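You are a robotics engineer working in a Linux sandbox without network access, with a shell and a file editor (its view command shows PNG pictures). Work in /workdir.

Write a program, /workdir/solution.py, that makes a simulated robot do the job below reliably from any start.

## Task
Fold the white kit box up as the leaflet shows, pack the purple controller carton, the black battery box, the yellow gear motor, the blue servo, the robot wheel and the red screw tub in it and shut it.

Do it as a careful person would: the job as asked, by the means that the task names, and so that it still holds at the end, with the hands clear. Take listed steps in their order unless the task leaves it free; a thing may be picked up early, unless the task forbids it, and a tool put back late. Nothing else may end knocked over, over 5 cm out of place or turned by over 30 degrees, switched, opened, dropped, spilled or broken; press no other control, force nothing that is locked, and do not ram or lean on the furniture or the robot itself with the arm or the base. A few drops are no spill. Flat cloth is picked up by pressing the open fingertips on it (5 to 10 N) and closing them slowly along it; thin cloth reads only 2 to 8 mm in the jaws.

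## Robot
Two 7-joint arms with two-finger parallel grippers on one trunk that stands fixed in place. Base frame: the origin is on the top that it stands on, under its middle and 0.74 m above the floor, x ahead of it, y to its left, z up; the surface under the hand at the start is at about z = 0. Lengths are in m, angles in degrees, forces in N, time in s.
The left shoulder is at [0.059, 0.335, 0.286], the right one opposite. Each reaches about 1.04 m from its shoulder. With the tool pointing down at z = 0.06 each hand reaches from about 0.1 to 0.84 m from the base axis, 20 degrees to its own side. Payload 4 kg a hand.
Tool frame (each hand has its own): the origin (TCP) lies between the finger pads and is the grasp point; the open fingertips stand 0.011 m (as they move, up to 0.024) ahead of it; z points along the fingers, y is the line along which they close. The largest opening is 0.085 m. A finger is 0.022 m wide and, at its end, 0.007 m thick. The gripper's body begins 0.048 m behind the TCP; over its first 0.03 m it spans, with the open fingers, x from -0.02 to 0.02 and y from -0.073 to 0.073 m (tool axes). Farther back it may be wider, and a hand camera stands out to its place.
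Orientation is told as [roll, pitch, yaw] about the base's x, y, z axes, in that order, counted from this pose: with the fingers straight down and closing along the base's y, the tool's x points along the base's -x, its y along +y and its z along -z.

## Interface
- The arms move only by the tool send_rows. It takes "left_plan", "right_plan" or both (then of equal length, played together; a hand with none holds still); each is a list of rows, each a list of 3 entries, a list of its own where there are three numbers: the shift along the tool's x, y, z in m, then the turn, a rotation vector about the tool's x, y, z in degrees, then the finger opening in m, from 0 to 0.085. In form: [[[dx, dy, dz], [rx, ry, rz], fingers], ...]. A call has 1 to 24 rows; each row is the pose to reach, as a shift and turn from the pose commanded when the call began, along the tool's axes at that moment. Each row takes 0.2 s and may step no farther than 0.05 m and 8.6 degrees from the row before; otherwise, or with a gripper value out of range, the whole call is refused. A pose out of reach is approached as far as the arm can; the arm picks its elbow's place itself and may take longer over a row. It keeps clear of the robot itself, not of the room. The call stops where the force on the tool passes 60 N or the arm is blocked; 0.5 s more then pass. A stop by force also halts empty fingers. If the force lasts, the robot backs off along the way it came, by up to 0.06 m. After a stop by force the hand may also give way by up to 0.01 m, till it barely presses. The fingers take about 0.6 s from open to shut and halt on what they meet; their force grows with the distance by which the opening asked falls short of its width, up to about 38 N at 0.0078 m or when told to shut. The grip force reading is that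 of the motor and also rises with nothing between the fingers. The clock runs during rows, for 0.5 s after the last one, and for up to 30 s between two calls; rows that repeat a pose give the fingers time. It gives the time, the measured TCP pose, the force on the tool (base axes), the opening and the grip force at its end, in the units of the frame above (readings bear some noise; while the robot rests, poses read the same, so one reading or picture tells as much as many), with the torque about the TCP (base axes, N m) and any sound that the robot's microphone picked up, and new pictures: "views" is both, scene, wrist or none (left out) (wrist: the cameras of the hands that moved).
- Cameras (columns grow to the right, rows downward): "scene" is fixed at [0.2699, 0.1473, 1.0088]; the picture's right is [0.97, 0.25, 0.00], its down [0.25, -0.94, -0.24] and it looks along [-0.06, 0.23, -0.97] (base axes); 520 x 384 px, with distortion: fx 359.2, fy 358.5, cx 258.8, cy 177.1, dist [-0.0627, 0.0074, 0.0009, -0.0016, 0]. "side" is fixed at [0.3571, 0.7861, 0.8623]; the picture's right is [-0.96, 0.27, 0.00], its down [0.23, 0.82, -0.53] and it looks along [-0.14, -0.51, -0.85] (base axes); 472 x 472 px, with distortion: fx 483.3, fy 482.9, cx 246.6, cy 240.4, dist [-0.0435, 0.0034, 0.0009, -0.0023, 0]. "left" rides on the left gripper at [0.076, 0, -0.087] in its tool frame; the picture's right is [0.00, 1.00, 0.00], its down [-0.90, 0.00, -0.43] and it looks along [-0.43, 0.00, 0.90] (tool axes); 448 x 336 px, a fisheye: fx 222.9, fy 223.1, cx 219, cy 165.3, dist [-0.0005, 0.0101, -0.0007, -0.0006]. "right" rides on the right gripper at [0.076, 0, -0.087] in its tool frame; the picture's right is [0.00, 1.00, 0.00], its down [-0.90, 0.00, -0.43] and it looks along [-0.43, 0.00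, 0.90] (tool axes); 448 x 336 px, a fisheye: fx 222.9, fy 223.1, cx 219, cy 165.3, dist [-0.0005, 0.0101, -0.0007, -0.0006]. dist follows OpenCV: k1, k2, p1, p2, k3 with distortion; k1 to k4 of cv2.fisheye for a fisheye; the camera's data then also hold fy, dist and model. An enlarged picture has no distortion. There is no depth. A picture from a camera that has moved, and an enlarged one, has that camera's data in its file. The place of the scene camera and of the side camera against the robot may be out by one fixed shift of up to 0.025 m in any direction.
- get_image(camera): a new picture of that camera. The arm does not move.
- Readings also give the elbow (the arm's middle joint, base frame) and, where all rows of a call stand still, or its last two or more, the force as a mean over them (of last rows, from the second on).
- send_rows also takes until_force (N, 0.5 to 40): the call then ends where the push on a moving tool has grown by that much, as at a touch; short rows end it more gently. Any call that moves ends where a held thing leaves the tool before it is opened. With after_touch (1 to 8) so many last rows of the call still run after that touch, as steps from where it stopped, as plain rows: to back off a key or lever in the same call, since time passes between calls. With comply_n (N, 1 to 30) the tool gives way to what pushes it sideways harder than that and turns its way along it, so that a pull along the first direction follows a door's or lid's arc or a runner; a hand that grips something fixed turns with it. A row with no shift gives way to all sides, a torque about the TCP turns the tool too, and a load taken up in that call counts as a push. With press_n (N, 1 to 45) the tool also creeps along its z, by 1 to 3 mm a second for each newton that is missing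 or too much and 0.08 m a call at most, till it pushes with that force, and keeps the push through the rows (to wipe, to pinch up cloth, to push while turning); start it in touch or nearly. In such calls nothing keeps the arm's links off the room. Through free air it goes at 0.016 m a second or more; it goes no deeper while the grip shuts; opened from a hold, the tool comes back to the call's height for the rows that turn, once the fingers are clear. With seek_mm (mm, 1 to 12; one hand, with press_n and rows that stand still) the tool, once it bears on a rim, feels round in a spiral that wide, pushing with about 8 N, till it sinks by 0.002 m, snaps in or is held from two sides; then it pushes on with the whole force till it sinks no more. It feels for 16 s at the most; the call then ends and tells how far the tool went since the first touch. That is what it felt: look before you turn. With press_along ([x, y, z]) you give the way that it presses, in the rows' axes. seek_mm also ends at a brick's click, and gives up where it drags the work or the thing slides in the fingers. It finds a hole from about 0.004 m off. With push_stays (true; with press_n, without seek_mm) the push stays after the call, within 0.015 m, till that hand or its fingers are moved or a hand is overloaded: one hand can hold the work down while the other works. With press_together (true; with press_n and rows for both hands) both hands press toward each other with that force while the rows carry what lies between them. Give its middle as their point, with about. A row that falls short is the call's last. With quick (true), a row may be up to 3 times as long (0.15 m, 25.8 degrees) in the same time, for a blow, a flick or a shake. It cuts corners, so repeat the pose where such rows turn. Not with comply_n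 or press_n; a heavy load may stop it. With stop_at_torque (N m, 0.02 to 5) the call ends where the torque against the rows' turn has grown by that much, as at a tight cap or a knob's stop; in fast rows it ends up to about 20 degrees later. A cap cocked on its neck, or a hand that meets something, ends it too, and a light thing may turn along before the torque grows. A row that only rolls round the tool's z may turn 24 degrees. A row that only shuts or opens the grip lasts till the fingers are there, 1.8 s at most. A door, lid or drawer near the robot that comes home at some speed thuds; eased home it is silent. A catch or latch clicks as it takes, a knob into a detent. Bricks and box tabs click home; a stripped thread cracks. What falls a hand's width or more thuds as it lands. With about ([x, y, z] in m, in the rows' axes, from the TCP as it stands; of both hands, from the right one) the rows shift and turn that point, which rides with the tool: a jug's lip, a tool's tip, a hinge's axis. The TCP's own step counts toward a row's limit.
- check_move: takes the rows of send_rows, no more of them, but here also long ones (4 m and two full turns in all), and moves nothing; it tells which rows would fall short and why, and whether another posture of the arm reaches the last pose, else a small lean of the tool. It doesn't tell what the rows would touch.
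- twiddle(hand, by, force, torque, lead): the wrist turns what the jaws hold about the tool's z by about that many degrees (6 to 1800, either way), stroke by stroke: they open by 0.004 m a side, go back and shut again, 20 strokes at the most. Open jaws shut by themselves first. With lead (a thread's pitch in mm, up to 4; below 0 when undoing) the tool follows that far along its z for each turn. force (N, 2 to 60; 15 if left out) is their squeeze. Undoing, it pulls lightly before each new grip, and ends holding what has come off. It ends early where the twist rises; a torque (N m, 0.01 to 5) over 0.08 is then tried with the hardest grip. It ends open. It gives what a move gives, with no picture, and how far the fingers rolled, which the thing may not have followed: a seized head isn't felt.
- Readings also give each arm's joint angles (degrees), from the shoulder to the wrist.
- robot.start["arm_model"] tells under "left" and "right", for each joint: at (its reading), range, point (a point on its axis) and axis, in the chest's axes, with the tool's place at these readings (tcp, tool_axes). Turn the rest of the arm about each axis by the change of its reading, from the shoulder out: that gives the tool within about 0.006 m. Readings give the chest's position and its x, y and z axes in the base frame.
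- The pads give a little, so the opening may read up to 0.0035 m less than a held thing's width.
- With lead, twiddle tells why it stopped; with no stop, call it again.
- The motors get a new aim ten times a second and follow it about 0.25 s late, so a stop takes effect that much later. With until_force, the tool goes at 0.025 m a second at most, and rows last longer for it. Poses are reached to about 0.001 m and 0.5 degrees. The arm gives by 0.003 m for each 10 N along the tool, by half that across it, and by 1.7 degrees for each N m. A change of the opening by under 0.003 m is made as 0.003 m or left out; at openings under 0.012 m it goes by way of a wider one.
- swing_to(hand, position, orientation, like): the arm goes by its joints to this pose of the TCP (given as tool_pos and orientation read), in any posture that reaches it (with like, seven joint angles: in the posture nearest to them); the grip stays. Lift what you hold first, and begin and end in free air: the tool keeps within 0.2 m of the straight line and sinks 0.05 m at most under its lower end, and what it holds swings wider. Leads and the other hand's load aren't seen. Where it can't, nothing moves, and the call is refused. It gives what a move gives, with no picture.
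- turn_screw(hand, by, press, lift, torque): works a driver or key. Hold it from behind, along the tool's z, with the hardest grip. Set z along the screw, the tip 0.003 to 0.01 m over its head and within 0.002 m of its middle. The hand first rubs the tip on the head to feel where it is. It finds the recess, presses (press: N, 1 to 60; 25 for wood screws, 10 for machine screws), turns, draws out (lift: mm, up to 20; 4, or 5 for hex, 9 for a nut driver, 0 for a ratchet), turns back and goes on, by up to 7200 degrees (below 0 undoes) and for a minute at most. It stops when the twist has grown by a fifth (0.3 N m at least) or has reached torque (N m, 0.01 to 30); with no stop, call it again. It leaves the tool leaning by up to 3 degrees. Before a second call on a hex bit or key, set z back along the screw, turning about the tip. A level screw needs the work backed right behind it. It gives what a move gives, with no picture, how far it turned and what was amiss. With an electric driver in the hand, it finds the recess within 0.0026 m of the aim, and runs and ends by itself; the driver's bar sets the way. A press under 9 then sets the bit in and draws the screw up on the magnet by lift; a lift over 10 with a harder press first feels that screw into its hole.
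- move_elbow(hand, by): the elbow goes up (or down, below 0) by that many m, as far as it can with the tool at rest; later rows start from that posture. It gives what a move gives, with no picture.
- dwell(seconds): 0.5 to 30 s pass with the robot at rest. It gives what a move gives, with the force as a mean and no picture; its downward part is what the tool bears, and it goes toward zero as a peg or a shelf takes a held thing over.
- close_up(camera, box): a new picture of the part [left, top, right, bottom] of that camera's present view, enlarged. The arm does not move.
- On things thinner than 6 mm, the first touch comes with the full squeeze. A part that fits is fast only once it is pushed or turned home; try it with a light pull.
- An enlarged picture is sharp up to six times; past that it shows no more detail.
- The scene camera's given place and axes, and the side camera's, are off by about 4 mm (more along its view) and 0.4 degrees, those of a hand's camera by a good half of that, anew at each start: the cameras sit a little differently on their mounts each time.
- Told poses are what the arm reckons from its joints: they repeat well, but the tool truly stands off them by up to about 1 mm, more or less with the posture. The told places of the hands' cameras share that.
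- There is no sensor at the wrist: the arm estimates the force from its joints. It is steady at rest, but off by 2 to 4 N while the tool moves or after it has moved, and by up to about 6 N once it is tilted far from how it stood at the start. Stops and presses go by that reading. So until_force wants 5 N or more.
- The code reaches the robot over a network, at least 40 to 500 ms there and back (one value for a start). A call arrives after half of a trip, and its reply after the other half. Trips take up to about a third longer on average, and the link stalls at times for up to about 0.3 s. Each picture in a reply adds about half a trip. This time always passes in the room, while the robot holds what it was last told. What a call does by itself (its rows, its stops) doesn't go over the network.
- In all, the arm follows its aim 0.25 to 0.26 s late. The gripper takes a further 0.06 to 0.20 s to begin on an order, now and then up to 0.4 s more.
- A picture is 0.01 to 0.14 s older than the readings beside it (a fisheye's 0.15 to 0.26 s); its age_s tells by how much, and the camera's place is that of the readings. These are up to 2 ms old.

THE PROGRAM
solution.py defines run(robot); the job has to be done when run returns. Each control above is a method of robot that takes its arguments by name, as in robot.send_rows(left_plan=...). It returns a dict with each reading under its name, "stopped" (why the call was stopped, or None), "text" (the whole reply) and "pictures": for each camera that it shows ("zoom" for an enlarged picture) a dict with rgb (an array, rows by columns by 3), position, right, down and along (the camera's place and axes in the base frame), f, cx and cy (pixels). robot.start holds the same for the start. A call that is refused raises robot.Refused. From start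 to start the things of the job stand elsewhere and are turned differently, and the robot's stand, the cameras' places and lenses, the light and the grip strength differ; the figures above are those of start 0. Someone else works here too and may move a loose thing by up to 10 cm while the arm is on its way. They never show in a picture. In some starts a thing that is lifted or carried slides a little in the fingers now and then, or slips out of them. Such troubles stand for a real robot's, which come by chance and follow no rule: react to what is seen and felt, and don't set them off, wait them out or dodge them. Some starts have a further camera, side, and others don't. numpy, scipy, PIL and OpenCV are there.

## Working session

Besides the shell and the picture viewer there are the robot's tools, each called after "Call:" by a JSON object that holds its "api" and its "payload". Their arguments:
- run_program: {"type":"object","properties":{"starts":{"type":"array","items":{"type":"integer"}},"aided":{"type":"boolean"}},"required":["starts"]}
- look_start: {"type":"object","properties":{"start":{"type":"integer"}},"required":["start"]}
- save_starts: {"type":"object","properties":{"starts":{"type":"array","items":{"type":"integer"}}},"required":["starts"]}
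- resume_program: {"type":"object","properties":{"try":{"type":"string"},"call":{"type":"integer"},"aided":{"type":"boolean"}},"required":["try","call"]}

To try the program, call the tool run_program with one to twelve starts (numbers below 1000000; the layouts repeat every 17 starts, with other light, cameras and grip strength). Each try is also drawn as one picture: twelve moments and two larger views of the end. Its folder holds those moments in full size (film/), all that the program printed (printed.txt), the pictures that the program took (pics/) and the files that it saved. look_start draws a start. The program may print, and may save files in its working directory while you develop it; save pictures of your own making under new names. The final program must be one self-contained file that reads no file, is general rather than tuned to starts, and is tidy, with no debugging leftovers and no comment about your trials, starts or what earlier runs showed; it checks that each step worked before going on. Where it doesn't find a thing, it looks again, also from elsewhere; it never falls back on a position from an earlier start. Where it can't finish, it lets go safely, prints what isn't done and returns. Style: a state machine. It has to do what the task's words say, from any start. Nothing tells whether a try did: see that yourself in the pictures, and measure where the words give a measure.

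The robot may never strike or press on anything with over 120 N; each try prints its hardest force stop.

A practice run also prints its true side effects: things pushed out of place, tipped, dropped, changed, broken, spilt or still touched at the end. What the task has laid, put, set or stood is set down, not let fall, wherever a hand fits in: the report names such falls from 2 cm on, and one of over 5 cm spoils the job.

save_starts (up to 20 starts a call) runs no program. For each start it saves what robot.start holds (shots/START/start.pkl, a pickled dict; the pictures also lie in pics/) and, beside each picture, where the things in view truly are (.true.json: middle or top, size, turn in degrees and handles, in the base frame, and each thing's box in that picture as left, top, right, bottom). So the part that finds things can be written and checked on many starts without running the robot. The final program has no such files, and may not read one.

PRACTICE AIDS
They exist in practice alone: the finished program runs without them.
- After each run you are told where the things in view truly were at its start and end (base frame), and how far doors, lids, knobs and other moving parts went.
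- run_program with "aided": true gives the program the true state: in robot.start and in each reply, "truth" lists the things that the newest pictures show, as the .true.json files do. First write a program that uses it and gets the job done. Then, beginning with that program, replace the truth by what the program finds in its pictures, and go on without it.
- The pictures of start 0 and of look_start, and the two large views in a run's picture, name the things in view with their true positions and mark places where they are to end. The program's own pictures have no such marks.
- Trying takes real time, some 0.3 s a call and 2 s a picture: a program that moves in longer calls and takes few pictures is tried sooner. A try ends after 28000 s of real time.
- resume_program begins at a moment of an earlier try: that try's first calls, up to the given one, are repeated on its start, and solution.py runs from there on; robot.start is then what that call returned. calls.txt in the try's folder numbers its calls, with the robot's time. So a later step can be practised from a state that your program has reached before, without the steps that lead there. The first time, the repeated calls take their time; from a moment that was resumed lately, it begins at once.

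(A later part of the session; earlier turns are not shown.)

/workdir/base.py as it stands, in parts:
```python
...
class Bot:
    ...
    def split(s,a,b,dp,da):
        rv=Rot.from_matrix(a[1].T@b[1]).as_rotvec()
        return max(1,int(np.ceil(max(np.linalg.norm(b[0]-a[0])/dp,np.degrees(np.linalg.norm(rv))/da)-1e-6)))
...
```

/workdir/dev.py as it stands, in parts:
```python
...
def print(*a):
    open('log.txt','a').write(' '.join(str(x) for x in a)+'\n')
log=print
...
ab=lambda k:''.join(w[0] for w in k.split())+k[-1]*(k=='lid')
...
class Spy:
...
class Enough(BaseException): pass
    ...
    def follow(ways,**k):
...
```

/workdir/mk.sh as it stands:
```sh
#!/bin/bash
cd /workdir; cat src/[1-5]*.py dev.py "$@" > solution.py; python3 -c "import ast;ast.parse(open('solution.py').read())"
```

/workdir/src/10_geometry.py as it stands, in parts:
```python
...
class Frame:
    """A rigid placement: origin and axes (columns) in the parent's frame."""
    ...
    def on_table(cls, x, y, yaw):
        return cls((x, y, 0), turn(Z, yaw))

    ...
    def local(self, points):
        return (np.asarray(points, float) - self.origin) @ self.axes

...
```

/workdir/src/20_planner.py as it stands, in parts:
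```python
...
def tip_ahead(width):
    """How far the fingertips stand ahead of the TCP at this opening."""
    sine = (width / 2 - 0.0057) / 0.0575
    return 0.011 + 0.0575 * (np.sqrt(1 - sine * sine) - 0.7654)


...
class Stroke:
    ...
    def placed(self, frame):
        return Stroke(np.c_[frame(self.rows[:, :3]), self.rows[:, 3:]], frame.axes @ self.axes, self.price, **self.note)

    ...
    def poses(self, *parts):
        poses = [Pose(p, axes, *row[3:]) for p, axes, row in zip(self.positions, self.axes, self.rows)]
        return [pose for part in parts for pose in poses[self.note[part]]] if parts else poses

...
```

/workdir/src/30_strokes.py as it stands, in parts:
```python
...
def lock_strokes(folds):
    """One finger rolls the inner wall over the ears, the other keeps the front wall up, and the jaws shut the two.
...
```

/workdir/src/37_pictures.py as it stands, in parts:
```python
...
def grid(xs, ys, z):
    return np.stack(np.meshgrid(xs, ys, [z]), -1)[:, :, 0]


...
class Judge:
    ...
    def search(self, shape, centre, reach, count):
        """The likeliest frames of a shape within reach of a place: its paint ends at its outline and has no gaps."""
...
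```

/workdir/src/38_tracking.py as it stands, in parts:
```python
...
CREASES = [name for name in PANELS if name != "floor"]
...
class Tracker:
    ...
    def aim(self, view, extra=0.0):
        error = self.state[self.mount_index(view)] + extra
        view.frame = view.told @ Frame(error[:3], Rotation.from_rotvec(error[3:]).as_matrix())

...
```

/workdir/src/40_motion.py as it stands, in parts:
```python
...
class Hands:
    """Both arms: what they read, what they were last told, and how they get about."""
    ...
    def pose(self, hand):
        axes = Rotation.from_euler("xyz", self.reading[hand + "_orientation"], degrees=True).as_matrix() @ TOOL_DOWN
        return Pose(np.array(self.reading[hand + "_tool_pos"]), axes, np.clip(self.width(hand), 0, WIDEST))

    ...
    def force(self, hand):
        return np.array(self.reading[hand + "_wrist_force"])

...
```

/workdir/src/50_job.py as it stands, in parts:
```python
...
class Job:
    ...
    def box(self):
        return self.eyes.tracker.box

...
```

View /workdir/v/a.png

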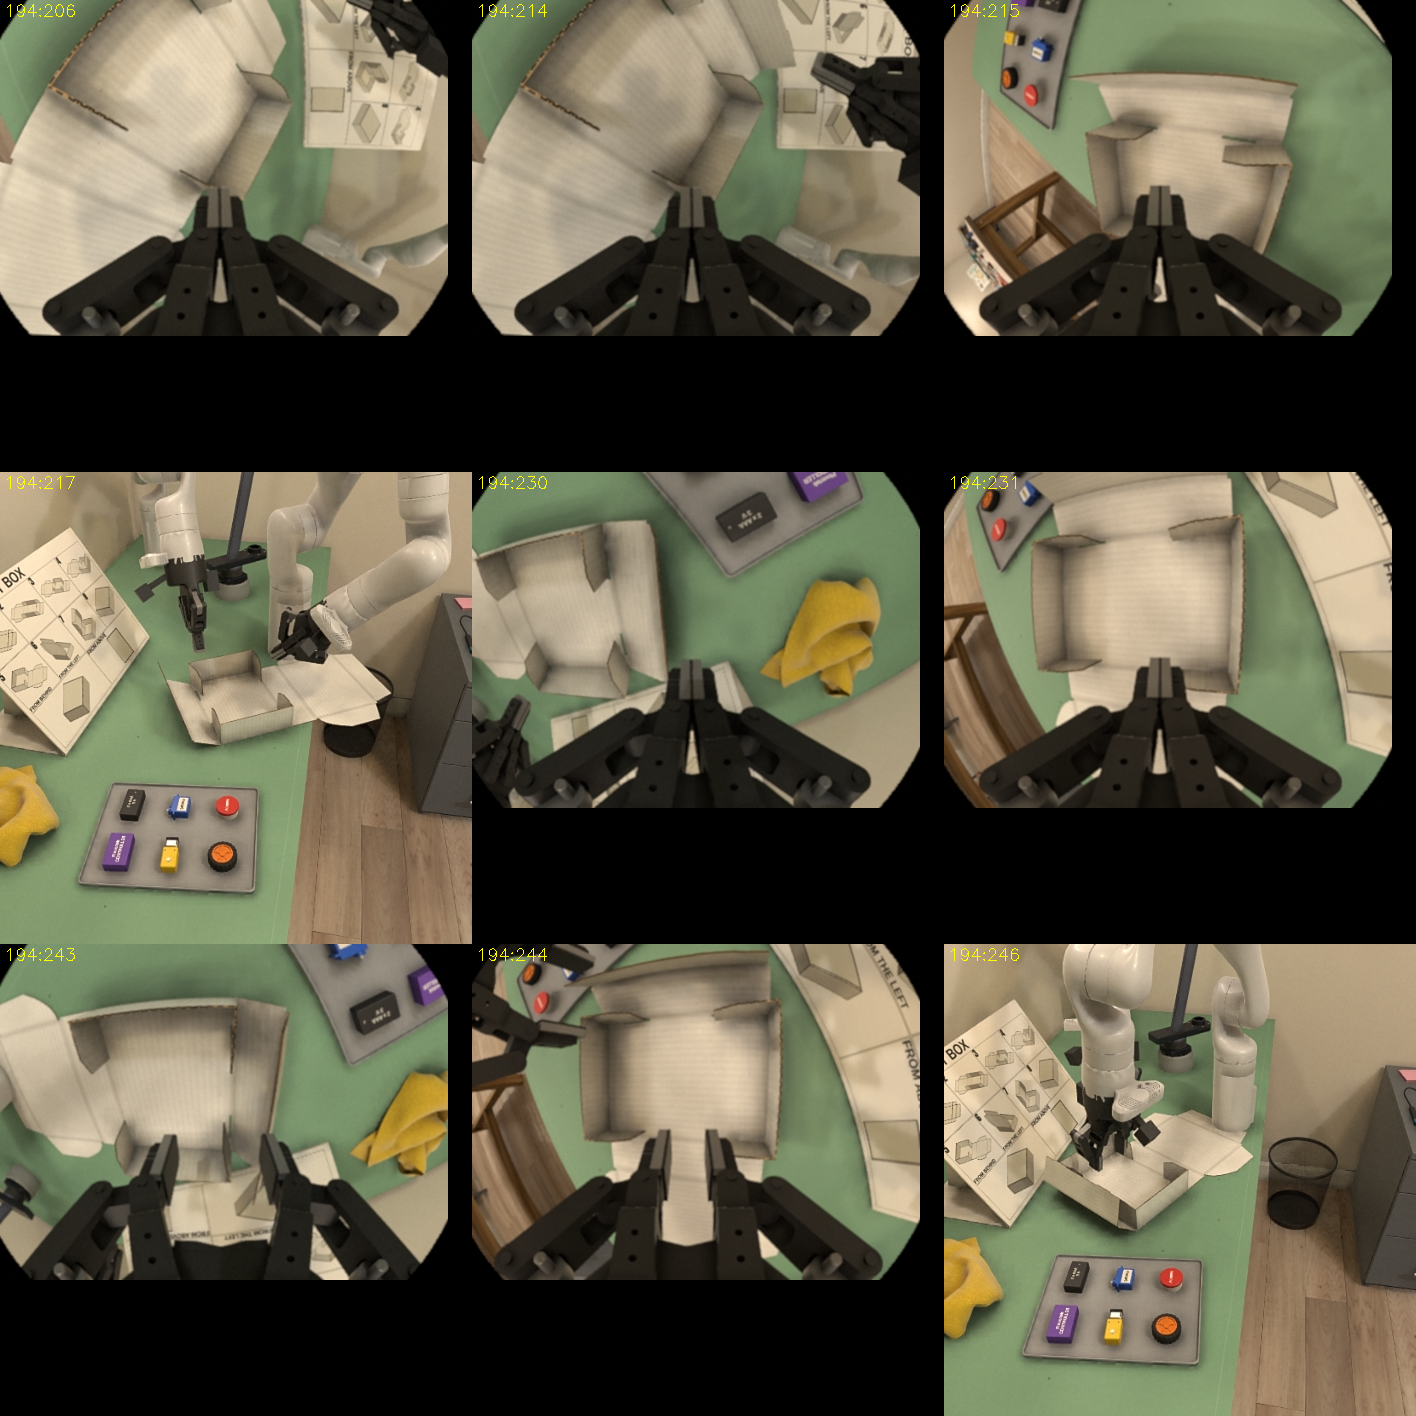

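```bash
cd /workdir && cat dev.py; cat e26.py; cat src/38_tracking.py
```

```text
# ======== dev only
import time as _time, traceback as _tb, pickle as _pk, io as _io, zlib as _zl, base64 as _b64
def print(*a):
    open('log.txt','a').write(' '.join(str(x) for x in a)+'\n')
log=print
np.set_printoptions(precision=4,suppress=True,linewidth=200); cv2.setNumThreads(1)
ALIAS={'left lid wing':'left wing','right lid wing':'right wing','lid flap':'tuck flap'}
ab=lambda k:''.join(w[0] for w in k.split())+k[-1]*(k=='lid')
SNAP=None
class _P(_pk.Pickler):
    def persistent_id(s,o): return o.__name__ if isinstance(o,type) and globals().get(o.__name__) is o else None
class _U(_pk.Unpickler):
    def persistent_load(s,n): return globals()[n]
def snap_of(j):
    e=j.eyes; rd={k:v for k,v in j.hands.reading.items() if k not in('pictures','text','truth')}
    d=dict(n=j.robot.n,failures=dict(j.placer.failures),reading=rd,aim=j.hands.aim,things=j.planner.things,T=j.robot.T,
           eyes={k:v for k,v in vars(e).items() if k not in('robot','hands') and not callable(v) or isinstance(v,Frame)},
           job={k:v for k,v in vars(j).items() if k not in('robot','planner','hands','eyes','placer','plan') and not callable(v)})
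    b=_io.BytesIO(); _P(b).dump(d); return _zl.compress(b.getvalue())
def load_snap(raw): return _U(_io.BytesIO(_zl.decompress(raw))).load()
def restore(spy,d):
    spy.start={**d['reading'],**spy.start,'pictures':dict.fromkeys(d['eyes']['fixed'])}; spy.n=d['n']; spy.T={**d['T'],**spy.T}
    j=Job(spy); vars(j.eyes).update(d['eyes']); vars(j).update(d['job']); j.hands.aim=d['aim']; j.planner.things=d['things']
    th=j.planner.things
    for n,top in (('tray',0.024),("leaflet's foot",0.004)):
        if n in th: th[n]=Block(Frame(th[n].frame.origin*(1,1,0),th[n].frame.axes),th[n].half*(-1,-1,0)-Z,th[n].half*(1,1,0)+Z*top)
    j.placer.table,j.placer.tray=j.eyes.table,j.eyes.tray; j.placer.failures.update(d.get('failures',{}))
    if not hasattr(j.eyes.tracker,'fast'):
        j.eyes.tracker.fast=set()
        if 'inner wall' not in j.todo: j.eyes.tracker.fasten(LOCKED)
    return j
class Spy:
    def __init__(s,r): s.r=r; s.start=dict(r.start); s.Refused=r.Refused; s.T={}; s.fresh={}; s.n=0; s.np=0; s.take(r.start)
    def take(s,rep):
        got={ALIAS.get(t['name'].replace('white kit box ',''),t['name'].replace('white kit box ','')):t for t in rep.get('truth') or []}; s.T.update(got); s.fresh.update(got)
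    def __getattr__(s,k):
        f=getattr(s.r,k)
        def g(**kw):
            try: rep=f(**kw)
            except s.Refused as e: log('   refused',k,str(e)[:150],kw if k=='swing_to' else ''); raise
            s.n+=1
            if k in('send_rows','swing_to'):
                with open('moves.pkl','ab') as fh: _pk.dump((s.n,k,kw,{q:v for q,v in rep.items() if q not in('pictures','truth','text')}),fh)
            if k=='get_image': s.np+=1; s.take(rep)
            else: s.fresh={}
            if rep.get('stopped'): log('   stopped',k,rep['stopped'][:200])
            for key in rep:
                if 'sound' in key or 'heard' in key: log('   sound',rep[key])
            return rep
        return g
def box_err(j):
    r=j.robot; t=r.fresh.get('white kit box'); tr=j.eyes.tracker; out='box %d,%d,%d d%.1f'%(*(tr.box.origin[:2]*1000),tr.box.yaw,tr.doubt()*1000)
    if t: out+=' err %.1f,%.1f,%.1f'%(*((tr.box.origin[:2]-t['centre'][:2])@tr.box.axes[:2,:2]*1000),wrap(tr.box.yaw-t['yaw']))+(' TILT %s'%t['tilt'] if t['tilt']>1 else '')
    return out
def fold_err(j,only=None):
    f=j.eyes.tracker.folds; T=j.robot.fresh
    return ' '.join('%s=%d/%s'%(ab(k),round(f[k]),round(T[k]['now']) if k in T else '?') for k in f if (only and k in only) or (k in T and abs(f[k]-T[k]['now'])>6))
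def truth(j,*names,cams=('scene',)):
    for c in cams: j.robot.get_image(camera=c)
    T=j.robot.fresh; t=T.get('white kit box'); b=j.box
    return ' '.join('%s=%s'%(ab(k),round(T[k]['now']) if k in T else '?') for k in names)+(' box %.1f,%.1f,%.1f t%s'%(*(b.local(t['centre'])[:2]*1000),wrap(t['yaw']-b.yaw),t['tilt']) if t else '')
def params(c):
    if not c: return ''
    a=c.stroke.axes[0]; return '%s z%s x%s @%s'%(c.hand[0],a[:,2].round(1)[:2],a[:,0].round(1)[:2],(c.stroke.rows[-1 if c.stroke.rows[-1,5] else 2,:2]*1000).round().astype(int))
def instrument(j):
    last=[-1]; before={}
    def wrap_state(n):
        f=getattr(j,n)
        def g(*a,**k):
            t0=_time.process_time(); step=j.step
            if n=='choose' and last[0]!=j.robot.n: last[0]=j.robot.n; open('snap_%d.z'%j.robot.n,'wb').write(snap_of(j))
            if n not in('choose',): log('%s %s t=%d call=%d'%(n.upper(),j.step,j.hands.reading['time'],j.robot.n),
                'm%d %s | %s'%(j.plan[0]*1000,params(j.plan[1]),params(j.plan[2])) if n=='fold' else '')
            if n=='check': before.clear(); before.update(j.robot.T)
            r=f(*a,**k); dt=_time.process_time()-t0
            if n=='check':
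                T=j.robot.T; own=outcomes(step)[-1]; b,c=before.get('white kit box'),T.get('white kit box')
                side=' '.join('%s:%d>%d'%(ab(k),before[k]['now'],T[k]['now']) for k in PANELS if k in T and k in before and k not in own and abs(T[k]['now']-before[k]['now'])>7)
                log('   ->','OK' if step not in j.todo else 'FAILED',fold_err(j,own),'pinch',j.pinched,'moved %d,%d'%(1000*np.hypot(*np.subtract(c['centre'],b['centre'])[:2]),wrap(c['yaw']-b['yaw'])) if b else '',side,
                    'votes',(j.eyes.votes-j.eyes.votes.max()).round().astype(int))
            if dt>8: log('   cpu',n,round(dt))
            return r
        setattr(j,n,g)
    for n in 'survey choose slide fold lock shut check seek fetch unblock stow put_back count recover give_up'.split(): wrap_state(n)
    fb=j.eyes.follow_box
    def follow_box(views,*a,**k):
        r=fb(views,*a,**k); log('    ',''.join(v.camera[:2] for v in views),r,box_err(j),fold_err(j)); return r
    j.eyes.follow_box=follow_box
    fi=j.eyes.find_item
    def find_item(name,views,*a,**k):
        r=fi(name,views,*a,**k); t=j.robot.fresh.get(name); f=j.eyes.items.get(name)
        if t and 'motor' in name: t={**t,'centre':Frame.on_table(*t['centre'][:2],t['yaw'])(-0.009*X).round(3)}
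        log('     item',name.split()[-1],views[0].camera,r,'err %.1f,%.1f,%d'%(*((f.origin[:2]-t['centre'][:2])*1000),wrap(f.yaw-t['yaw'],180)*(not KINDS[name].round)) if r and t else f.origin[:2] if r else t and t['centre'],'TILT %s'%t['tilt'] if t and t['tilt']>3 else ''); return r
    j.eyes.find_item=find_item
    mv=j.placer.move
    def move(*a):
        r=mv(*a); log('     move',r and (r[1].hand,r[1].stroke.note,len(r[0]),r[0][-1].origin[:2].round(3),round(r[0][-1].yaw))); return r
    j.placer.move=move
    RES=[]; up=j.eyes.tracker.__class__.update
    def update(self,judge):
        r=up(self,judge); t=j.robot.fresh.get('white kit box')
        if t: RES.append((self.box.origin[:2],self.box.yaw,t['centre'],t['yaw'],len(j.todo))); _pk.dump(RES,open('res.pkl','wb'))
        return r
    j.eyes.tracker.__class__.update=update
class Enough(BaseException): pass
def run(robot):
    try:
        snaps=[load_snap(_b64.b64decode(x)) for x in ([SNAP] if isinstance(SNAP,str) else SNAP or [])]
        j=restore(Spy(robot),min(snaps,key=lambda d:np.abs(np.subtract(d['reading']['left_joint angles']+d['reading']['right_joint angles'],robot.start['left_joint angles']+robot.start['right_joint angles'])).sum() if 'left_joint angles' in robot.start else np.abs(np.subtract([d['reading'][h+'_tool_pos'] for h in HANDS],[robot.start['pictures'].get(h,{'position':d['reading'][h+'_tool_pos']})['position'] for h in HANDS])).sum())) if SNAP else Job(Spy(robot))
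        instrument(j)
        if SNAP: j.survey=j.choose
        dev_hook(j); j.run()
        log('END t=%d'%j.hands.reading['time'])
    except Enough: log('ENOUGH')
    except Exception: log(_tb.format_exc())
def stop_before(j,*names):
    f=j.choose
    def choose():
        if j.todo and set(j.stages()[0])&set(names): raise Enough
        return f()
    j.choose=choose
def dev_hook(j): pass
def trace(j,names,skips={},cams=None):
    f=j.hands.follow
    def follow(ways,**k):
        (h,way),*more=ways.items()
        if more or len(way)<6 or not j.unchecked: return f(ways,**k)
        skip=skips.get(j.unchecked,0)
        if skip: f({h:way[:skip]},**k)
        for i,p in list(enumerate(way))[skip:]:
            f({h:[p]},**k); q=j.hands.pose(h); tip=j.box.local(q.position+tip_ahead(q.width)*q.axes[:,2])
            log('  %2d tip %s w%.1f F%s'%(i,(tip*1000).round().astype(int),q.width*1000,(j.hands.force(h)@j.box.axes).round().astype(int)),truth(j,*names,cams=cams or (h,)))
        return True
    j.hands.follow=follow
def dev_hook(j):
    if int(abs(j.hands.reading['left_tool_pos'][0])*1e4)%2: j.eyes.fixed=['scene']; log('NO SIDE')
# ---------------------------------------------------------------- following the box

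CAMERAS = ("scene", "side", "left", "right")
CREASES = [name for name in PANELS if name != "floor"]
MOUNT_SPREAD = {"scene": (0.013, 0.45), "side": (0.013, 0.45), "left": (0.0025, 0.25), "right": (0.0025, 0.25)}
POSTURE_SPREAD = {"scene": (0.0003, 0.01), "side": (0.0003, 0.01), "left": (0.0005, 0.08), "right": (0.0005, 0.08)}


def edge_samples():
    """Points along the panels' edges: their panel, place and direction."""
    names, points, tangents = [], [], []
    for name, panel in PANELS.items():
        rim = dense_outline(panel.outline, 0.008)
        steps = np.roll(rim, -1, 0) - rim
        long = np.linalg.norm(steps, axis=1) > 0.004
        names += [name] * long.sum()
        points.append((rim + steps / 2)[long])
        tangents.append(unit(steps[long]))
    return names, np.concatenate(points), np.concatenate(tangents)


EDGE_PANELS, EDGE_POINTS, EDGE_TANGENTS = edge_samples()
EDGE_CARRIED = np.array([[carried_by(name, [crease]) for crease in CREASES] for name in EDGE_PANELS])


def six(spread):
    return np.repeat([spread[0], np.radians(spread[1])], 3)


class Tracker:
    """The box's place, its creases and the cameras' mounts, fitted together to the card's outline on the table."""

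    def __init__(self):
        self.state = np.zeros(3 + len(CREASES) + 6 * len(CAMERAS))
        self.cov = np.diag(np.r_[np.ones(3), np.full(len(CREASES), np.radians(0.7)),
                                 np.ravel([six(MOUNT_SPREAD[camera]) for camera in CAMERAS])] ** 2)
        self.fast = set()

    @property
    def box(self):
        return Frame.on_table(*self.state[:2], np.degrees(self.state[2]))

    @property
    def folds(self):
        return dict(zip(CREASES, np.degrees(self.state[3:])))

    def doubt(self, crease=None):
        """How unsure a crease's angle is, or else the place of the card's far ends."""
        spread = np.sqrt(np.diag(self.cov))
        return np.degrees(spread[3 + CREASES.index(crease)]) if crease else np.linalg.norm(spread[:3] * (1, 1, 0.2))

    def reset(self, index, value, spread):
        self.state[index], self.cov[index], self.cov[:, index] = value, 0, 0
        self.cov[index, index] = spread ** 2

    def put_box(self, frame, spread):
        for index, value in enumerate((*frame.origin[:2], np.radians(frame.yaw))):
            self.reset(index, value, spread * (5 if index == 2 else 1))

    def put_folds(self, folds, spread):
        for name, angle in folds.items():
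            self.reset(3 + CREASES.index(name), np.radians(angle), np.radians(spread))

    def fasten(self, folds):
        self.put_folds(folds, 0.2)
        self.fast |= set(folds)

    def loosen(self, shift, bend):
        bends = np.radians([0 if name in self.fast else bend if abs(angle) > 3 else 0.3 * bend
                            for name, angle in self.folds.items()])
        self.cov += np.diag(np.r_[shift, shift, 5 * shift, bends, np.tile(six((0.00005, 0.005)), len(CAMERAS))] ** 2)

    @staticmethod
    def mount_index(view):
        return 3 + len(CREASES) + 6 * CAMERAS.index(view.camera) + np.arange(6)

    def aim(self, view, extra=0.0):
        error = self.state[self.mount_index(view)] + extra
        view.frame = view.told @ Frame(error[:3], Rotation.from_rotvec(error[3:]).as_matrix())

    def edges(self):
        """The edge samples in the base frame: places, directions, panels' normals, and how the state moves them."""
        frames, box = panel_frames(self.box, self.folds), self.box
        axes = np.array([frames[name].axes for name in EDGE_PANELS])
        points = np.einsum("nij,nj->ni", axes, EDGE_POINTS) + [frames[name].origin for name in EDGE_PANELS]
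        pivots = np.array([frames[name].axes @ np.cross(PANELS[name].outward, Z) for name in CREASES])
        centres = np.array([frames[name](PANELS[name].crease) for name in CREASES])
        bending = np.cross(pivots, points[:, None] - centres) * EDGE_CARRIED[..., None]
        sliding = np.stack([X + 0 * points, Y + 0 * points, np.cross(Z, points - box.origin)], 1)
        return points, np.einsum("nij,nj->ni", axes, EDGE_TANGENTS), axes[:, :, 2], np.hstack([sliding, bending])

    @staticmethod
    def measure(view, card, outlines, edges, reach):
        """For the samples that a view shows: how far outside the seen edge lies (px), its slopes and its noise."""
        points, tangents, faces, motions = edges
        local = view.frame.local(points)
        pixels = view.lens(local)
        slopes = np.stack([view.lens(local + 1e-4 * axis) - pixels for axis in np.eye(3)], -1) / 1e-4
        along = unit(np.einsum("nij,nj->ni", slopes, tangents @ view.frame.axes))
        normals = along[:, ::-1] * (1, -1)
        thickness = np.abs(dot(normals, np.einsum("nij,nj->ni", slopes, faces @ view.frame.axes))) * CARD / 2
        mask = view.mask(outlines).astype(np.float32)
        covered = [view.sample(mask, (pixels + side * 2.5 * normals)[None], 1.0)[0] for side in (1, -1)]
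        normals = normals * np.sign(covered[1] - covered[0])[:, None]
        keep = np.flatnonzero((np.abs(covered[1] - covered[0]) > 0.9) & (local[:, 2] > 0.03))
        if not len(keep):
            return np.zeros(0), np.zeros((0, motions.shape[1] + 6)), np.zeros(0)
        offsets = np.arange(-reach - 3, reach + 3.1, 0.5)
        line = pixels[keep, None] + (thickness[keep, None] + offsets)[..., None] * normals[keep, None]
        profile = sum(view.sample(view.contrast, line + aside * along[keep, None]) for aside in (-1.5, 0, 1.5)) / 3
        rise = np.gradient(profile, axis=1)
        inside, outside = view.sample(card, line), view.sample(view.green, line)
        valid = (inside[:, :-12] > 0.3) & (outside[:, 12:] > 0.3)
        strength = np.where(valid, rise[:, 6:-6], 0) * np.exp(-0.5 * (offsets[6:-6] / reach) ** 2)
        found = strength.max(1) > 0.008
        window = strength.argmax(1)[:, None] + 6 + np.arange(-4, 5)
        peak = np.take_along_axis(rise, window, 1)
        peak = np.maximum(peak - 0.4 * peak[:, 4:5], 0) + 1e-9
        misses = (dot(peak, offsets[window]) / peak.sum(1))[found]
        keep = keep[found]
        pull = np.einsum("ni,nij->nj", normals[keep], slopes[keep])
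        by_state = np.einsum("nj,nkj->nk", pull @ view.frame.axes.T, motions[keep])
        slope = np.c_[by_state, -pull, np.cross(pull, local[keep])]
        return misses, slope, np.hypot(0.5, 0.0005 * np.linalg.norm(pull, axis=1))

    def update(self, judge):
        """Take a judge's views in; gives the number of edge samples that fit."""
        seen = list(judge.evidence("card"))
        size, own = len(self.state), 3 + len(CREASES)
        prior = np.r_[self.state, np.zeros(6 * len(seen))]
        trust = np.diag(np.r_[np.zeros(size), np.ravel([six(POSTURE_SPREAD[view.camera]) for view, _ in seen]) ** -2.0])
        trust[:size, :size] = np.linalg.inv(self.cov)
        state = prior.copy()
        for reach in (11, 8, 6, 4, 3, 2.5, 2.5):
            information, gradient, fitting = trust.copy(), trust @ (prior - state), 0
            edges, outlines = self.edges(), box_shape(self.folds).placed(self.box)
            for k, (view, card) in enumerate(seen):
                posture = size + 6 * k + np.arange(6)
                self.aim(view, state[posture])
                misses, slope, noise = self.measure(view, card, outlines, edges, reach)
                index, slope = np.r_[:own, self.mount_index(view), posture], np.c_[slope, slope[:, own:]]
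                weights = 0.3 / noise ** 2 / (1 + (misses / (0.4 * reach)) ** 2) ** 2
                information[np.ix_(index, index)] += (slope.T * weights) @ slope
                gradient[index] += slope.T @ (weights * misses)
                fitting += np.sum(np.abs(misses) < 1.2)
            cov = np.linalg.inv(information)
            state += cov @ gradient
            self.state = state[:size].copy()
        self.cov = cov[:size, :size]
        return fitting
```

```bash
cd /workdir && cat > e28.py <<'E'
def run(robot):
    try:
        spy=Spy(robot); hands=Hands(spy,None)
        names=('front wall','wall top','inner wall','left front ear','right front ear','left side','right side')
        def see(cams=('left','right')):
            for c in cams: spy.get_image(camera=c)
            T=spy.fresh; return ' '.join('%s=%s'%(ab(k),round(T[k]['now']) if k in T else '?') for k in names)
        log(see(('left','right','side','scene')))
        t=spy.T['white kit box']; box=Frame.on_table(*t['centre'][:2],t['yaw'])
        folds={k:(spy.T[k]['now'] if k in spy.T else 0) for k in CREASES}
        log(folds)
        opts=lock_strokes({**folds,'wall top':0,'inner wall':0}); q=hands.pose('left')
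        cands=[opts[i] for i in range(len(opts))]
        st=min(cands,key=lambda s:np.linalg.norm(s.placed(box).poses()[0].position-q.position)+0.1*np.abs(s.placed(box).poses()[0].axes-q.axes).sum())
        p0=st.placed(box).poses()[0]; log('match',p0.position-q.position,np.abs(p0.axes-q.axes).sum(),st.axes[0],st.rows[0])
        hands.aim['left']=hands.aim['left']._replace(width=0.0)
        for i,p in enumerate(st.placed(box).poses('straddle','tuck')):
            ok=hands.follow({'left':[p]},may_stop=True); q=hands.pose('left'); tip=box.local(q.position+tip_ahead(q.width)*q.axes[:,2])
            log('  %2d tip %s w%.1f F%s'%(i,(tip*1000).round().astype(int),q.width*1000,(hands.force('left')@box.axes).round().astype(int)),see())
            if not ok: break
    except Exception: log(_tb.format_exc())
E
./mk.sh e28.py; sed -n '/^class Options/,/^class Arm/p' src/20_planner.py | head -70; sed -n '/^class Stroke/,/^class Options/p' src/20_planner.py | head -60
```

```text
class Options:
    """Strokes of one kind in the frame of the work, stacked for trying them all at once."""

    def __init__(self, strokes):
        keys = strokes[0].key_rows()
        self.strokes = np.array(strokes, object)
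        self.positions = np.array([stroke.positions[keys] for stroke in strokes])
        self.axes = np.array([stroke.axes[keys] for stroke in strokes])
        self.prices = np.array([stroke.price for stroke in strokes])
        self.spheres = hand_spheres(self.positions, self.axes, [stroke.rows[keys, 3] for stroke in strokes])
        self.room = (self.spheres[..., TIPS + 2:, 2] - HAND_RADII[TIPS + 2:]).min((1, 2)) + 0.012

    def avoiding(self, obstacles, keys=slice(None), allowance=0.016, weight=1):
        """Take obstacles into account that keep their place in the frame of the work."""
        gap = clearance(obstacles, self.spheres[:, keys], HAND_RADII)
        self.room = np.minimum(self.room, weight * gap.min(1) + allowance)
        return self

    def over(self, table, frame):
        """The options whose fingertips come down well within the table."""
        backed = copy.copy(self)
        backed.room = np.minimum(self.room, -table.distance(frame(self.spheres[:, 1:, 0]) * (1, 1, 0)).max(1) - 0.006)
        return backed

    def thinned(self, count):
        """A few of the options that differ most from each other."""
        good = np.flatnonzero(self.room > LEAST_ROOM)
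        marks = self.spheres[good, -1][:, [0, 16, 17]].reshape(len(good), 9)
        chosen, distance = [], 1.0 - self.prices[good]
        while len(chosen) < min(count, len(good)):
            chosen.append(np.argmax(distance - 4 * self.prices[good]))
            distance = np.minimum(distance, np.linalg.norm(marks - marks[chosen[-1]], axis=1))
        few, index = copy.copy(self), good[chosen]
        for name in ("strokes", "positions", "axes", "prices", "spheres", "room"):
            setattr(few, name, getattr(self, name)[index])
        return few

    def carried(self, frames):
        """The options in the base frame, with their last pose taken along through frames and lifted off there."""
        moving = copy.copy(self)
        parts = [(frames[0], slice(None)), *((frame, slice(-1, None)) for frame in frames[1:]), (frames[-1], slice(1))]
        moving.positions = np.concatenate([frame(self.positions[:, part]) for frame, part in parts], 1)
        moving.axes = np.concatenate([frame.axes @ self.axes[:, part] for frame, part in parts], 1)
        moving.spheres = np.concatenate([frame(self.spheres[:, part]) for frame, part in parts], 1)
        return moving


ENOUGH_ROOM, SWING_ROOM, LEAST_ROOM, HIGHEST_HAND = 0.03, 0.022, 0.008, 0.82
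SWIVELS = np.radians([0, -18, 18, -38, 38])

# A stroke (in the frame of the work) as one arm can follow it.
Choice = collections.namedtuple("Choice", "hand stroke joints spheres room price")


def merit(room, price):
    return np.minimum(room, ENOUGH_ROOM) - price


class Survey:
    """The choices that one arm has, the best first."""

    def __init__(self, hand, *columns):
        self.hand, self.columns = hand, columns
        self.strokes, self.joints, self.spheres, self.room, self.price = columns

    def __len__(self):
        return len(self.room)

    def __getitem__(self, i):
        return Choice(self.hand, *(column[i] for column in self.columns))
class Stroke:
    """A way for the fingertips: rows of x, y, z, opening, pace (m a row) and, where it bears down, the force;
    the tool's axes for all rows or for each; in the note, among other things, the slices of its named parts."""

    def __init__(self, rows, axes, price=0.0, **note):
        self.rows = np.array([(*row, 0.0)[:6] for row in rows], float)
        self.axes, self.price, self.note = np.broadcast_to(axes, (len(rows), 3, 3)), price, note

    def placed(self, frame):
        return Stroke(np.c_[frame(self.rows[:, :3]), self.rows[:, 3:]], frame.axes @ self.axes, self.price, **self.note)

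    @property
    def positions(self):
        return self.rows[:, :3] - tip_ahead(self.rows[:, 3:4]) * self.axes[:, :, 2]

    def poses(self, *parts):
        poses = [Pose(p, axes, *row[3:]) for p, axes, row in zip(self.positions, self.axes, self.rows)]
        return [pose for part in parts for pose in poses[self.note[part]]] if parts else poses

    def key_rows(self, apart=0.03):
        """The rows that stand for the whole way."""
        marks, keys = np.c_[self.rows[:, :4], 0.1 * self.axes[:, :, 2]], {0, len(self.rows) - 1}
        while True:
            distance = np.linalg.norm(marks[:, None] - marks[sorted(keys)], axis=-1).min(1)
            if distance.max() < apart:
                return sorted(keys)
            keys.add(int(distance.argmax()))


Pose = collections.namedtuple("Pose", "position axes width pace load", defaults=[FAST, 0.0])


class Options:
```

```bash
cd /workdir && sed -i 's/cands=\[opts\[i\] for i in range(len(opts))\]/cands=list(opts.strokes)/' e28.py && ./mk.sh e28.py
```

```text
(no output)
```

Call:
{"api": "resume_program", "payload": {"try": "074_start194", "call": 233, "aided": true}}

```text
start 194: the program ran to its end; ended at 461 s after 37 calls; force stops 1, the hardest at 60 N; side effects: kit box is still touched; kit box inner is still touched; kit box left side is still touched; picture: runs/075_start194/film.png
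truly, at the start (base frame, m): white kit box middle [0.288, 0.365, 0.001], turned 143.0 degrees; purple controller carton middle [0.616, 0.633, 0.013], turned -127.0 degrees; white kit box inside top [0.288, 0.365, 0.002], turned 143.0 degrees; black battery box middle [0.562, 0.563, 0.013], turned -130.0 degrees; yellow gear motor middle [0.555, 0.679, 0.014], turned -126.0 degrees; blue servo middle [0.503, 0.608, 0.012], turned -129.0 degrees; robot wheel middle [0.495, 0.726, 0.013], turned -125.0 degrees; red screw tub middle [0.441, 0.656, 0.014], turned -128.0 degrees; white kit box inner wall middle [0.384, 0.492, 0.001], turned to -0.0 degrees (shut 90.0, open 0.0); white kit box wall top middle [0.367, 0.469, 0.001], turned to -0.0 degrees (shut 90.0, open 0.0); box leaflet middle [0.524, 0.168, 0.133], turned -137.0 degrees; white kit box front wall middle [0.35, 0.446, 0.001], turned to -0.0 degrees (shut 90.0, open 0.0); white kit box left front ear middle [0.451, 0.369, 0.001], turned to -0.0 degrees (shut 90.0, open 0.0); white kit box left lid wing middle [0.26, 0.133, 0.001], turned to 0.0 degrees (shut 90.0, open 0.0); white kit box left back ear middle [0.329, 0.208, 0.001], turned to 0.0 degrees (shut 90.0, open 0.0); white kit box right front ear middle [0.248, 0.523, 0.001], turned to -0.0 degrees (shut 90.0, open 0.0)
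truly, at the end (base frame, m): white kit box middle [0.385, 0.405, 0.001], turned 107.0 degrees; purple controller carton middle [0.616, 0.633, 0.013], turned -127.0 degrees; white kit box inside top [0.383, 0.405, 0.002], turned 107.0 degrees; black battery box middle [0.562, 0.563, 0.013], turned -130.0 degrees; yellow gear motor middle [0.555, 0.679, 0.014], turned -126.0 degrees; blue servo middle [0.503, 0.608, 0.012], turned -129.0 degrees; robot wheel middle [0.495, 0.726, 0.013], turned -125.0 degrees; red screw tub middle [0.441, 0.656, 0.014], turned -128.0 degrees; white kit box wall top middle [0.454, 0.426, 0.056], turned to 18.6 degrees (shut 90.0, open 0.0); white kit box inner wall middle [0.43, 0.419, 0.051], turned to 87.7 degrees (shut 90.0, open 0.0); white kit box left back ear middle [0.338, 0.315, 0.027], turned to 93.5 degrees (shut 90.0, open 0.0); white kit box front wall middle [0.456, 0.426, 0.028], turned to 90.9 degrees (shut 90.0, open 0.0); white kit box right front ear middle [0.425, 0.494, 0.028], turned to 106.4 degrees (shut 90.0, open 0.0); white kit box left side middle [0.413, 0.308, 0.028], turned to 90.0 degrees (shut 90.0, open 0.0); white kit box back wall middle [0.288, 0.376, 0.001], turned to 0.0 degrees (shut 90.0, open 0.0); white kit box left front ear middle [0.464, 0.352, 0.027], turned to 112.5 degrees (shut 90.0, open 0.0)
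truly, parts that move: white kit box inner wall turns from 90 (shut) to 0 (open) degrees: -0 at the start, -0.1 to 90.4 on the way, 87.7 at the end; white kit box wall top turns from 90 (shut) to 0 (open) degrees: -0 at the start, -0.1 to 25.6 on the way, 18.6 at the end; white kit box front wall turns from 90 (shut) to 0 (open) degrees: -0 at the start, -0.1 to 90.9 on the way, 90.9 at the end; white kit box left front ear turns from 90 (shut) to 0 (open) degrees: -0 at the start, -54 to 172 on the way, 112.5 at the end; white kit box left lid wing turns from 90 (shut) to 0 (open) degrees: 0 at the start, 0 to 0.1 on the way, 0.1 at the end; white kit box left back ear turns from 90 (shut) to 0 (open) degrees: 0 at the start, -54 to 172 on the way, 93.5 at the end; white kit box right front ear turns from 90 (shut) to 0 (open) degrees: -0 at the start, -75.6 to 172 on the way, 106.4 at the end; white kit box back wall turns from 90 (shut) to 0 (open) degrees: -0 at the start, -0.2 to 0.3 on the way, 0 at the end
```

```bash
cd /workdir && cat runs/075_start194/log.txt | cut -c1-420; python3 - <<'E'
import glob,cv2,lib
fs=sorted(glob.glob('/workdir/runs/075_start194/pics/*.png')); print(len(fs),fs[:6],fs[-2:])
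r=[f for f in fs if 'right' in f]
cv2.imwrite('/workdir/v/a.png',lib.grid([cv2.imread(f)[0:200,60:400] for f in r[-12:]],3))
E
```

```text
fw=27 wt=10 iw=40 lfe=99 rfe=? ls=81 rs=?
{'front wall': 26.6, 'wall top': 9.6, 'inner wall': 40.4, 'back wall': 0.2, 'lid': 0, 'tuck flap': 0, 'left side': 80.6, 'left front ear': 99.0, 'left back ear': 93.6, 'left wing': 0, 'right side': 0, 'right front ear': 0, 'right back ear': 95.1, 'right wing': 0}
match [-0.0113 -0.0005 -0.0008] 0.01796736415671428 [[ 0.9781  0.     -0.2079]
 [ 0.     -1.      0.    ]
 [-0.2079  0.     -0.9781]] [ 0.03   -0.1498  0.1323  0.      0.04    0.    ]
   0 tip [  29 -149  132] w0.0 F[-2 -1  1] fw=27 wt=10 iw=40 lfe=99 rfe=? ls=81 rs=?
   1 tip [  29 -150   70] w0.0 F[ 1 -1  2] fw=22 wt=11 iw=41 lfe=99 rfe=93 ls=81 rs=?
   2 tip [  30 -105   78] w0.0 F[ 0 -1  0] fw=37 wt=18 iw=65 lfe=99 rfe=93 ls=81 rs=?
   3 tip [ 29 -78  85] w0.0 F[0 1 2] fw=56 wt=18 iw=62 lfe=99 rfe=93 ls=80 rs=?
   4 tip [ 29 -57  78] w0.0 F[1 0 1] fw=68 wt=20 iw=68 lfe=99 rfe=93 ls=80 rs=?
   5 tip [ 30 -47  66] w0.0 F[1 0 1] fw=74 wt=22 iw=76 lfe=? rfe=93 ls=80 rs=88
   6 tip [ 29 -77  66] w62.8 F[0 2 5] fw=74 wt=22 iw=77 lfe=96 rfe=93 ls=81 rs=?
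   7 tip [ 29 -69  57] w65.2 F[ 0 11 24] fw=84 wt=18 iw=82 lfe=111 rfe=93 ls=84 rs=?
   8 tip [ 29 -61  56] w49.6 F[ 1 11 24] fw=84 wt=16 iw=85 lfe=111 rfe=93 ls=85 rs=?
   9 tip [ 29 -59  55] w40.4 F[-2  4 23] fw=87 wt=12 iw=90 lfe=114 rfe=93 ls=87 rs=?
   stopped send_rows stopped in row 5 (left hand): the force on the tool passed its limit at 60 N (the readings are from after the stop); the commanded pose is now the measured one
  10 tip [ 30 -57  51] w33.6 F[0 1 8] fw=91 wt=19 iw=88 lfe=112 rfe=106 ls=90 rs=?
26 ['/workdir/runs/075_start194/pics/270_left.png', '/workdir/runs/075_start194/pics/271_right.png', '/workdir/runs/075_start194/pics/272_side.png', '/workdir/runs/075_start194/pics/273_scene.png', '/workdir/runs/075_start194/pics/275_left.png', '/workdir/runs/075_start194/pics/276_right.png'] ['/workdir/runs/075_start194/pics/305_left.png', '/workdir/runs/075_start194/pics/306_right.png']
```

View /workdir/v/a.png

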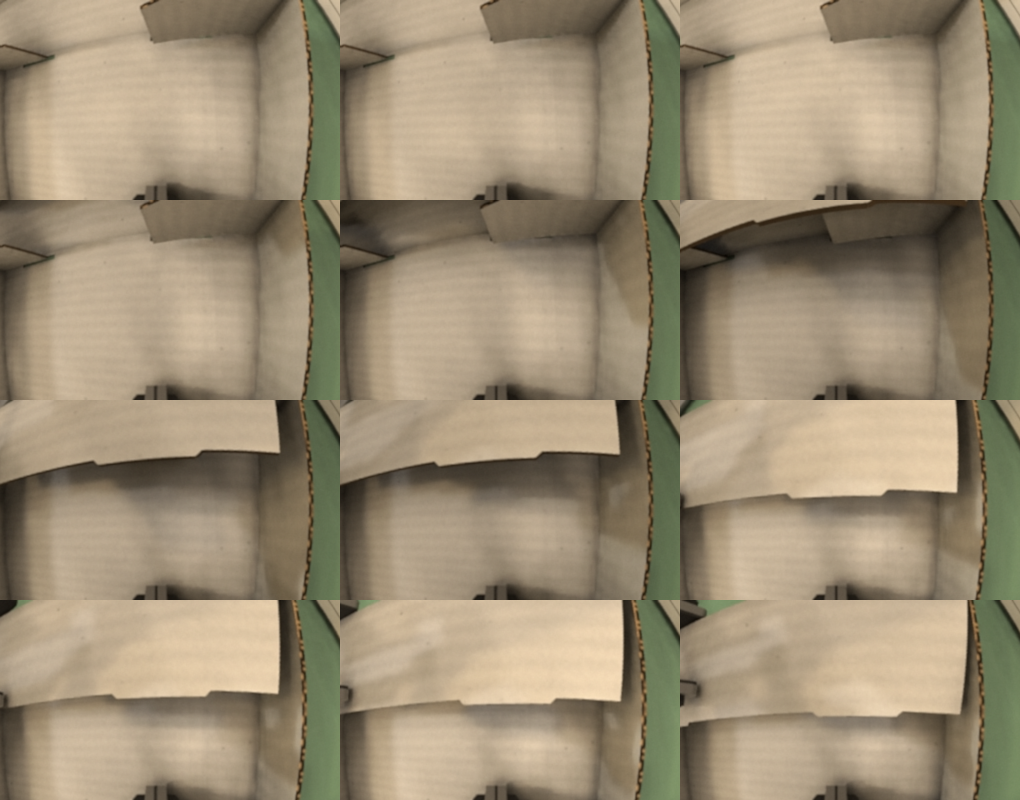

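```bash
cd /workdir && cat > q46.py <<'E'
import glob,re,collections
rows=[]
for f in sorted(glob.glob('runs/06[5-9]*/log.txt')+glob.glob('runs/07[0-3]*/log.txt')):
    L=open(f).read().split('\n'); run=f.split('/')[1]; s=[]; lock=''
    for i,l in enumerate(L):
        m=re.match(r'\s+-> (OK|FAILED) (.*)',l)
        if not m: continue
        st=[x for x in L[:i] if x.startswith('CHECK')][-1]
        if ' side t=' in st:
            k='ls' if 'left' in st else 'rs'; a=re.search(k+r'=(-?\d+)/(\S+)',l); e=re.search(k[0]+r'fe=(-?\d+)/(\S+)',l)
            s.append('%s %s/%s e%s%s'%(k,a[1],a[2],e[2],'!'*(m[1]!='OK'))); rows.append((int(a[1]),a[2]))
        if 'inner wall' in st: lock+=m[1][0]
    if s: print(run[:3],run[9:],'L%d'%(int(run[9:])%17),' | '.join(s),lock)
import numpy as np
d=np.array([(a,int(b)) for a,b in rows if b!='?' and a>70]); print(len(d),'err mean',(d[:,0]-d[:,1]).mean(),'sd',(d[:,0]-d[:,1]).std())
print('true',sorted(collections.Counter(d[:,1].tolist()).items())); print('est',sorted(collections.Counter(d[:,0].tolist()).items()))
E
python3 q46.py | cut -c1-120; sed -n 1,10p src/30_strokes.py; sed -n '/^def edge_strokes/,/^def peel_way/p' src/30_strokes.py
```

```text
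067 88 L3 rs 86/87 e-38 | ls 85/86 e-36 O
067 91 L6 ls 85/85 e-36 | rs 87/87 e-37 O
067 92 L7 ls 83/84 e-34 | rs 89/87 e-38 O
067 93 L8 ls 86/87 e-37 | rs 85/86 e-37 O
067 94 L9 ls 85/86 e-36 | rs 86/85 e-36 O
067 95 L10 rs 87/86 e-37 | ls 85/86 e-36 O
067 96 L11 ls 86/86 e-37 | rs 87/86 e-37 O
067 97 L12 ls 86/88 e-38 | rs 86/86 e-36 O
067 98 L13 ls 86/87 e-37 | rs 86/85 e? 
067 99 L14 ls 85/86 e-36 | rs 88/87 e-38 O
068 102 L0 ls 86/86 e-37 | rs 86/86 e-36 O
068 103 L1 ls 85/85 e-36 | rs 87/87 e-37 O
068 104 L2 rs 87/87 e-38 | ls 83/84 e-35 O
068 106 L4 rs 88/88 e-38 | ls 85/86 e-37 O
068 107 L5 ls 86/86 e-37 | rs 85/85 e-35 O
068 110 L8 ls 85/86 e-36 | rs 83/85 e-36 FFO
068 111 L9 ls 85/86 e-37 | rs 85/86 e-36 O
068 112 L10 rs 87/86 e-36 | ls 84/86 e-36 O
068 113 L11 ls 86/87 e-37 | rs 88/87 e-38 O
068 114 L12 ls 86/86 e-37 | rs 84/86 e-36 O
068 115 L13 ls 86/87 e-38 | rs 86/86 e? O
068 118 L16 ls 86/87 e-38 | rs 84/85 e-35 O
070 119 L0 ls 85/86 e-36 | rs 86/86 e-36 O
070 124 L5 ls 87/87 e-37 | rs 85/85 e-36 O
070 127 L8 ls 84/85 e-36 | rs 84/86 e-36 O
070 128 L9 ls 86/87 e-37 | rs 84/86 e-36 O
070 129 L10 rs 87/87 e-38 | ls 86/86 e-36 O
070 130 L11 ls 88/88 e-38 | rs 88/88 e-38 O
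070 131 L12 ls 85/86 e-37 | rs 84/84 e-35 O
070 132 L13 ls 86/86 e-37 | rs 85/85 e-36 O
070 135 L16 ls 85/86 e-37 | rs 87/87 e-38 O
070 141 L5 ls 86/86 e-37 | rs 84/84 e? O
070 148 L12 ls 86/86 e-37 | rs 84/85 e-35 O
070 149 L13 ls 86/86 e-37 | rs 86/85 e? O
073 151 L15 rs 86/87 e-37 | ls 83/84 e-34 O
073 152 L16 ls 86/87 e-38 | rs 86/86 e-37 O
073 153 L0 ls 86/86 e-37 | rs 87/86 e-36 O
073 158 L5 ls 87/88 e-38 | rs 87/86 e? O
073 161 L8 ls 85/86 e-36 | rs 85/86 e-36 O
073 162 L9 ls 86/86 e-37 | rs 86/85 e-36 O
073 164 L11 ls 85/86 e-37 | rs 86/87 e-37 O
073 165 L12 ls 86/87 e-38 | rs 87/86 e-36 O
073 166 L13 ls 86/87 e-38 | rs 87/86 e? O
073 175 L5 ls 87/88 e-38 | rs 84/86 e-36 O
073 182 L12 ls 86/86 e-37 | rs 85/85 e-35 O
073 183 L13 ls 86/87 e-38 | rs 87/86 e? O
92 err mean -0.3695652173913043 sd 0.8687496175081777
true [(84, 5), (85, 14), (86, 45), (87, 22), (88, 6)]
est [(83, 4), (84, 10), (85, 21), (86, 35), (87, 16), (88, 5), (89, 1)]
# ---------------------------------------------------------------- strokes, in the box's frame

HOVER, LEANS = 0.10, (0, -12, 12, -24, 24, -35, 35)
EDGE_BITE = 0.005
STEADYING_FORCE, HOLDING_FORCE, SEATING_FORCE = 15, 24, 38
CURLED_OVER = 72
LID_PRESS, PROP = 0.062, vec(0.0752, 0.039)
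FURTHEST = {"side": 182, "wing": 182, "flap": 132}


def edge_strokes(hinge, way, spots):
    """The shut fingers' narrow side leads along a way (outward, up, pace) across a crease."""
    strokes = []
    for (along, price), lean, facing in itertools.product(spots, LEANS, (1, -1)):
        axes = turn(X, lean) @ tool_axes(-Z, facing * X)
        rows = [(out + FINGER_HALF_WIDTH, along, up + corner_drop(axes), 0, pace) for out, up, pace in way]
        strokes.append(Stroke(rows, axes, price + lean_price(lean)).placed(hinge))
    return Options(strokes)


def peel_way(length, pivot):
```

```bash
cd /workdir && sed -n '1,150p' runs/074_start194/calls.txt | awk '{printf "%s:%s(%d) ", $1, substr($4,1,4), $2}'; echo
```

```text
1:get_(2) 2:get_(2) 3:get_(2) 4:get_(2) 5:swin(11) 6:send(12) 7:get_(12) 8:get_(12) 9:get_(12) 10:swin(16) 11:send(16) 12:get_(16) 13:get_(17) 14:get_(17) 15:swin(37) 16:send(38) 17:get_(38) 18:get_(38) 19:get_(38) 20:swin(40) 21:swin(45) 22:send(46) 23:get_(46) 24:get_(46) 25:get_(46) 26:swin(49) 27:swin(50) 28:swin(54) 29:send(55) 30:get_(55) 31:get_(55) 32:get_(55) 33:swin(60) 34:swin(62) 35:swin(67) 36:swin(71) 37:swin(75) 38:swin(78) 39:swin(81) 40:swin(84) 41:send(86) 42:get_(86) 43:get_(86) 44:get_(86) 45:send(88) 46:get_(88) 47:send(94) 48:send(99) 49:send(102) 50:send(103) 51:get_(103) 52:get_(103) 53:get_(104) 54:get_(104) 55:send(106) 56:swin(110) 57:swin(110) 58:send(111) 59:get_(111) 60:get_(112) 61:get_(112) 62:send(114) 63:get_(114) 64:send(119) 65:send(125) 66:send(127) 67:send(129) 68:get_(129) 69:get_(129) 70:get_(129) 71:get_(129) 72:send(131) 73:swin(144) 74:swin(145) 75:send(146) 76:get_(146) 77:get_(146) 78:send(148) 79:send(150) 80:get_(150) 81:get_(150) 82:get_(150) 83:send(151) 84:get_(151) 85:get_(151) 86:get_(151) 87:send(153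) 88:get_(153) 89:get_(154) 90:swin(159) 91:swin(163) 92:send(164) 93:get_(164) 94:get_(164) 95:get_(164) 96:send(166) 97:get_(166) 98:send(172) 99:send(177) 100:send(179) 101:send(182) 102:get_(182) 103:get_(182) 104:get_(182) 105:get_(182) 106:swin(189) 107:swin(190) 108:send(191) 109:get_(191) 110:get_(191) 111:get_(191) 112:send(193) 113:get_(193) 114:send(199) 115:send(204) 116:send(206) 117:send(208) 118:get_(208) 119:get_(208) 120:get_(208) 121:get_(208) 122:swin(216) 123:swin(218) 124:send(219) 125:get_(219) 126:get_(219) 127:get_(219) 128:send(221) 129:get_(221) 130:send(227) 131:send(232) 132:send(236) 133:send(238) 134:send(240) 135:get_(240) 136:get_(240) 137:get_(240) 138:get_(240) 139:swin(248) 140:swin(250) 141:send(252) 142:get_(252) 143:get_(252) 144:get_(252) 145:send(254) 146:get_(255) 147:send(260) 148:send(265) 149:send(269) 150:send(271) 
```

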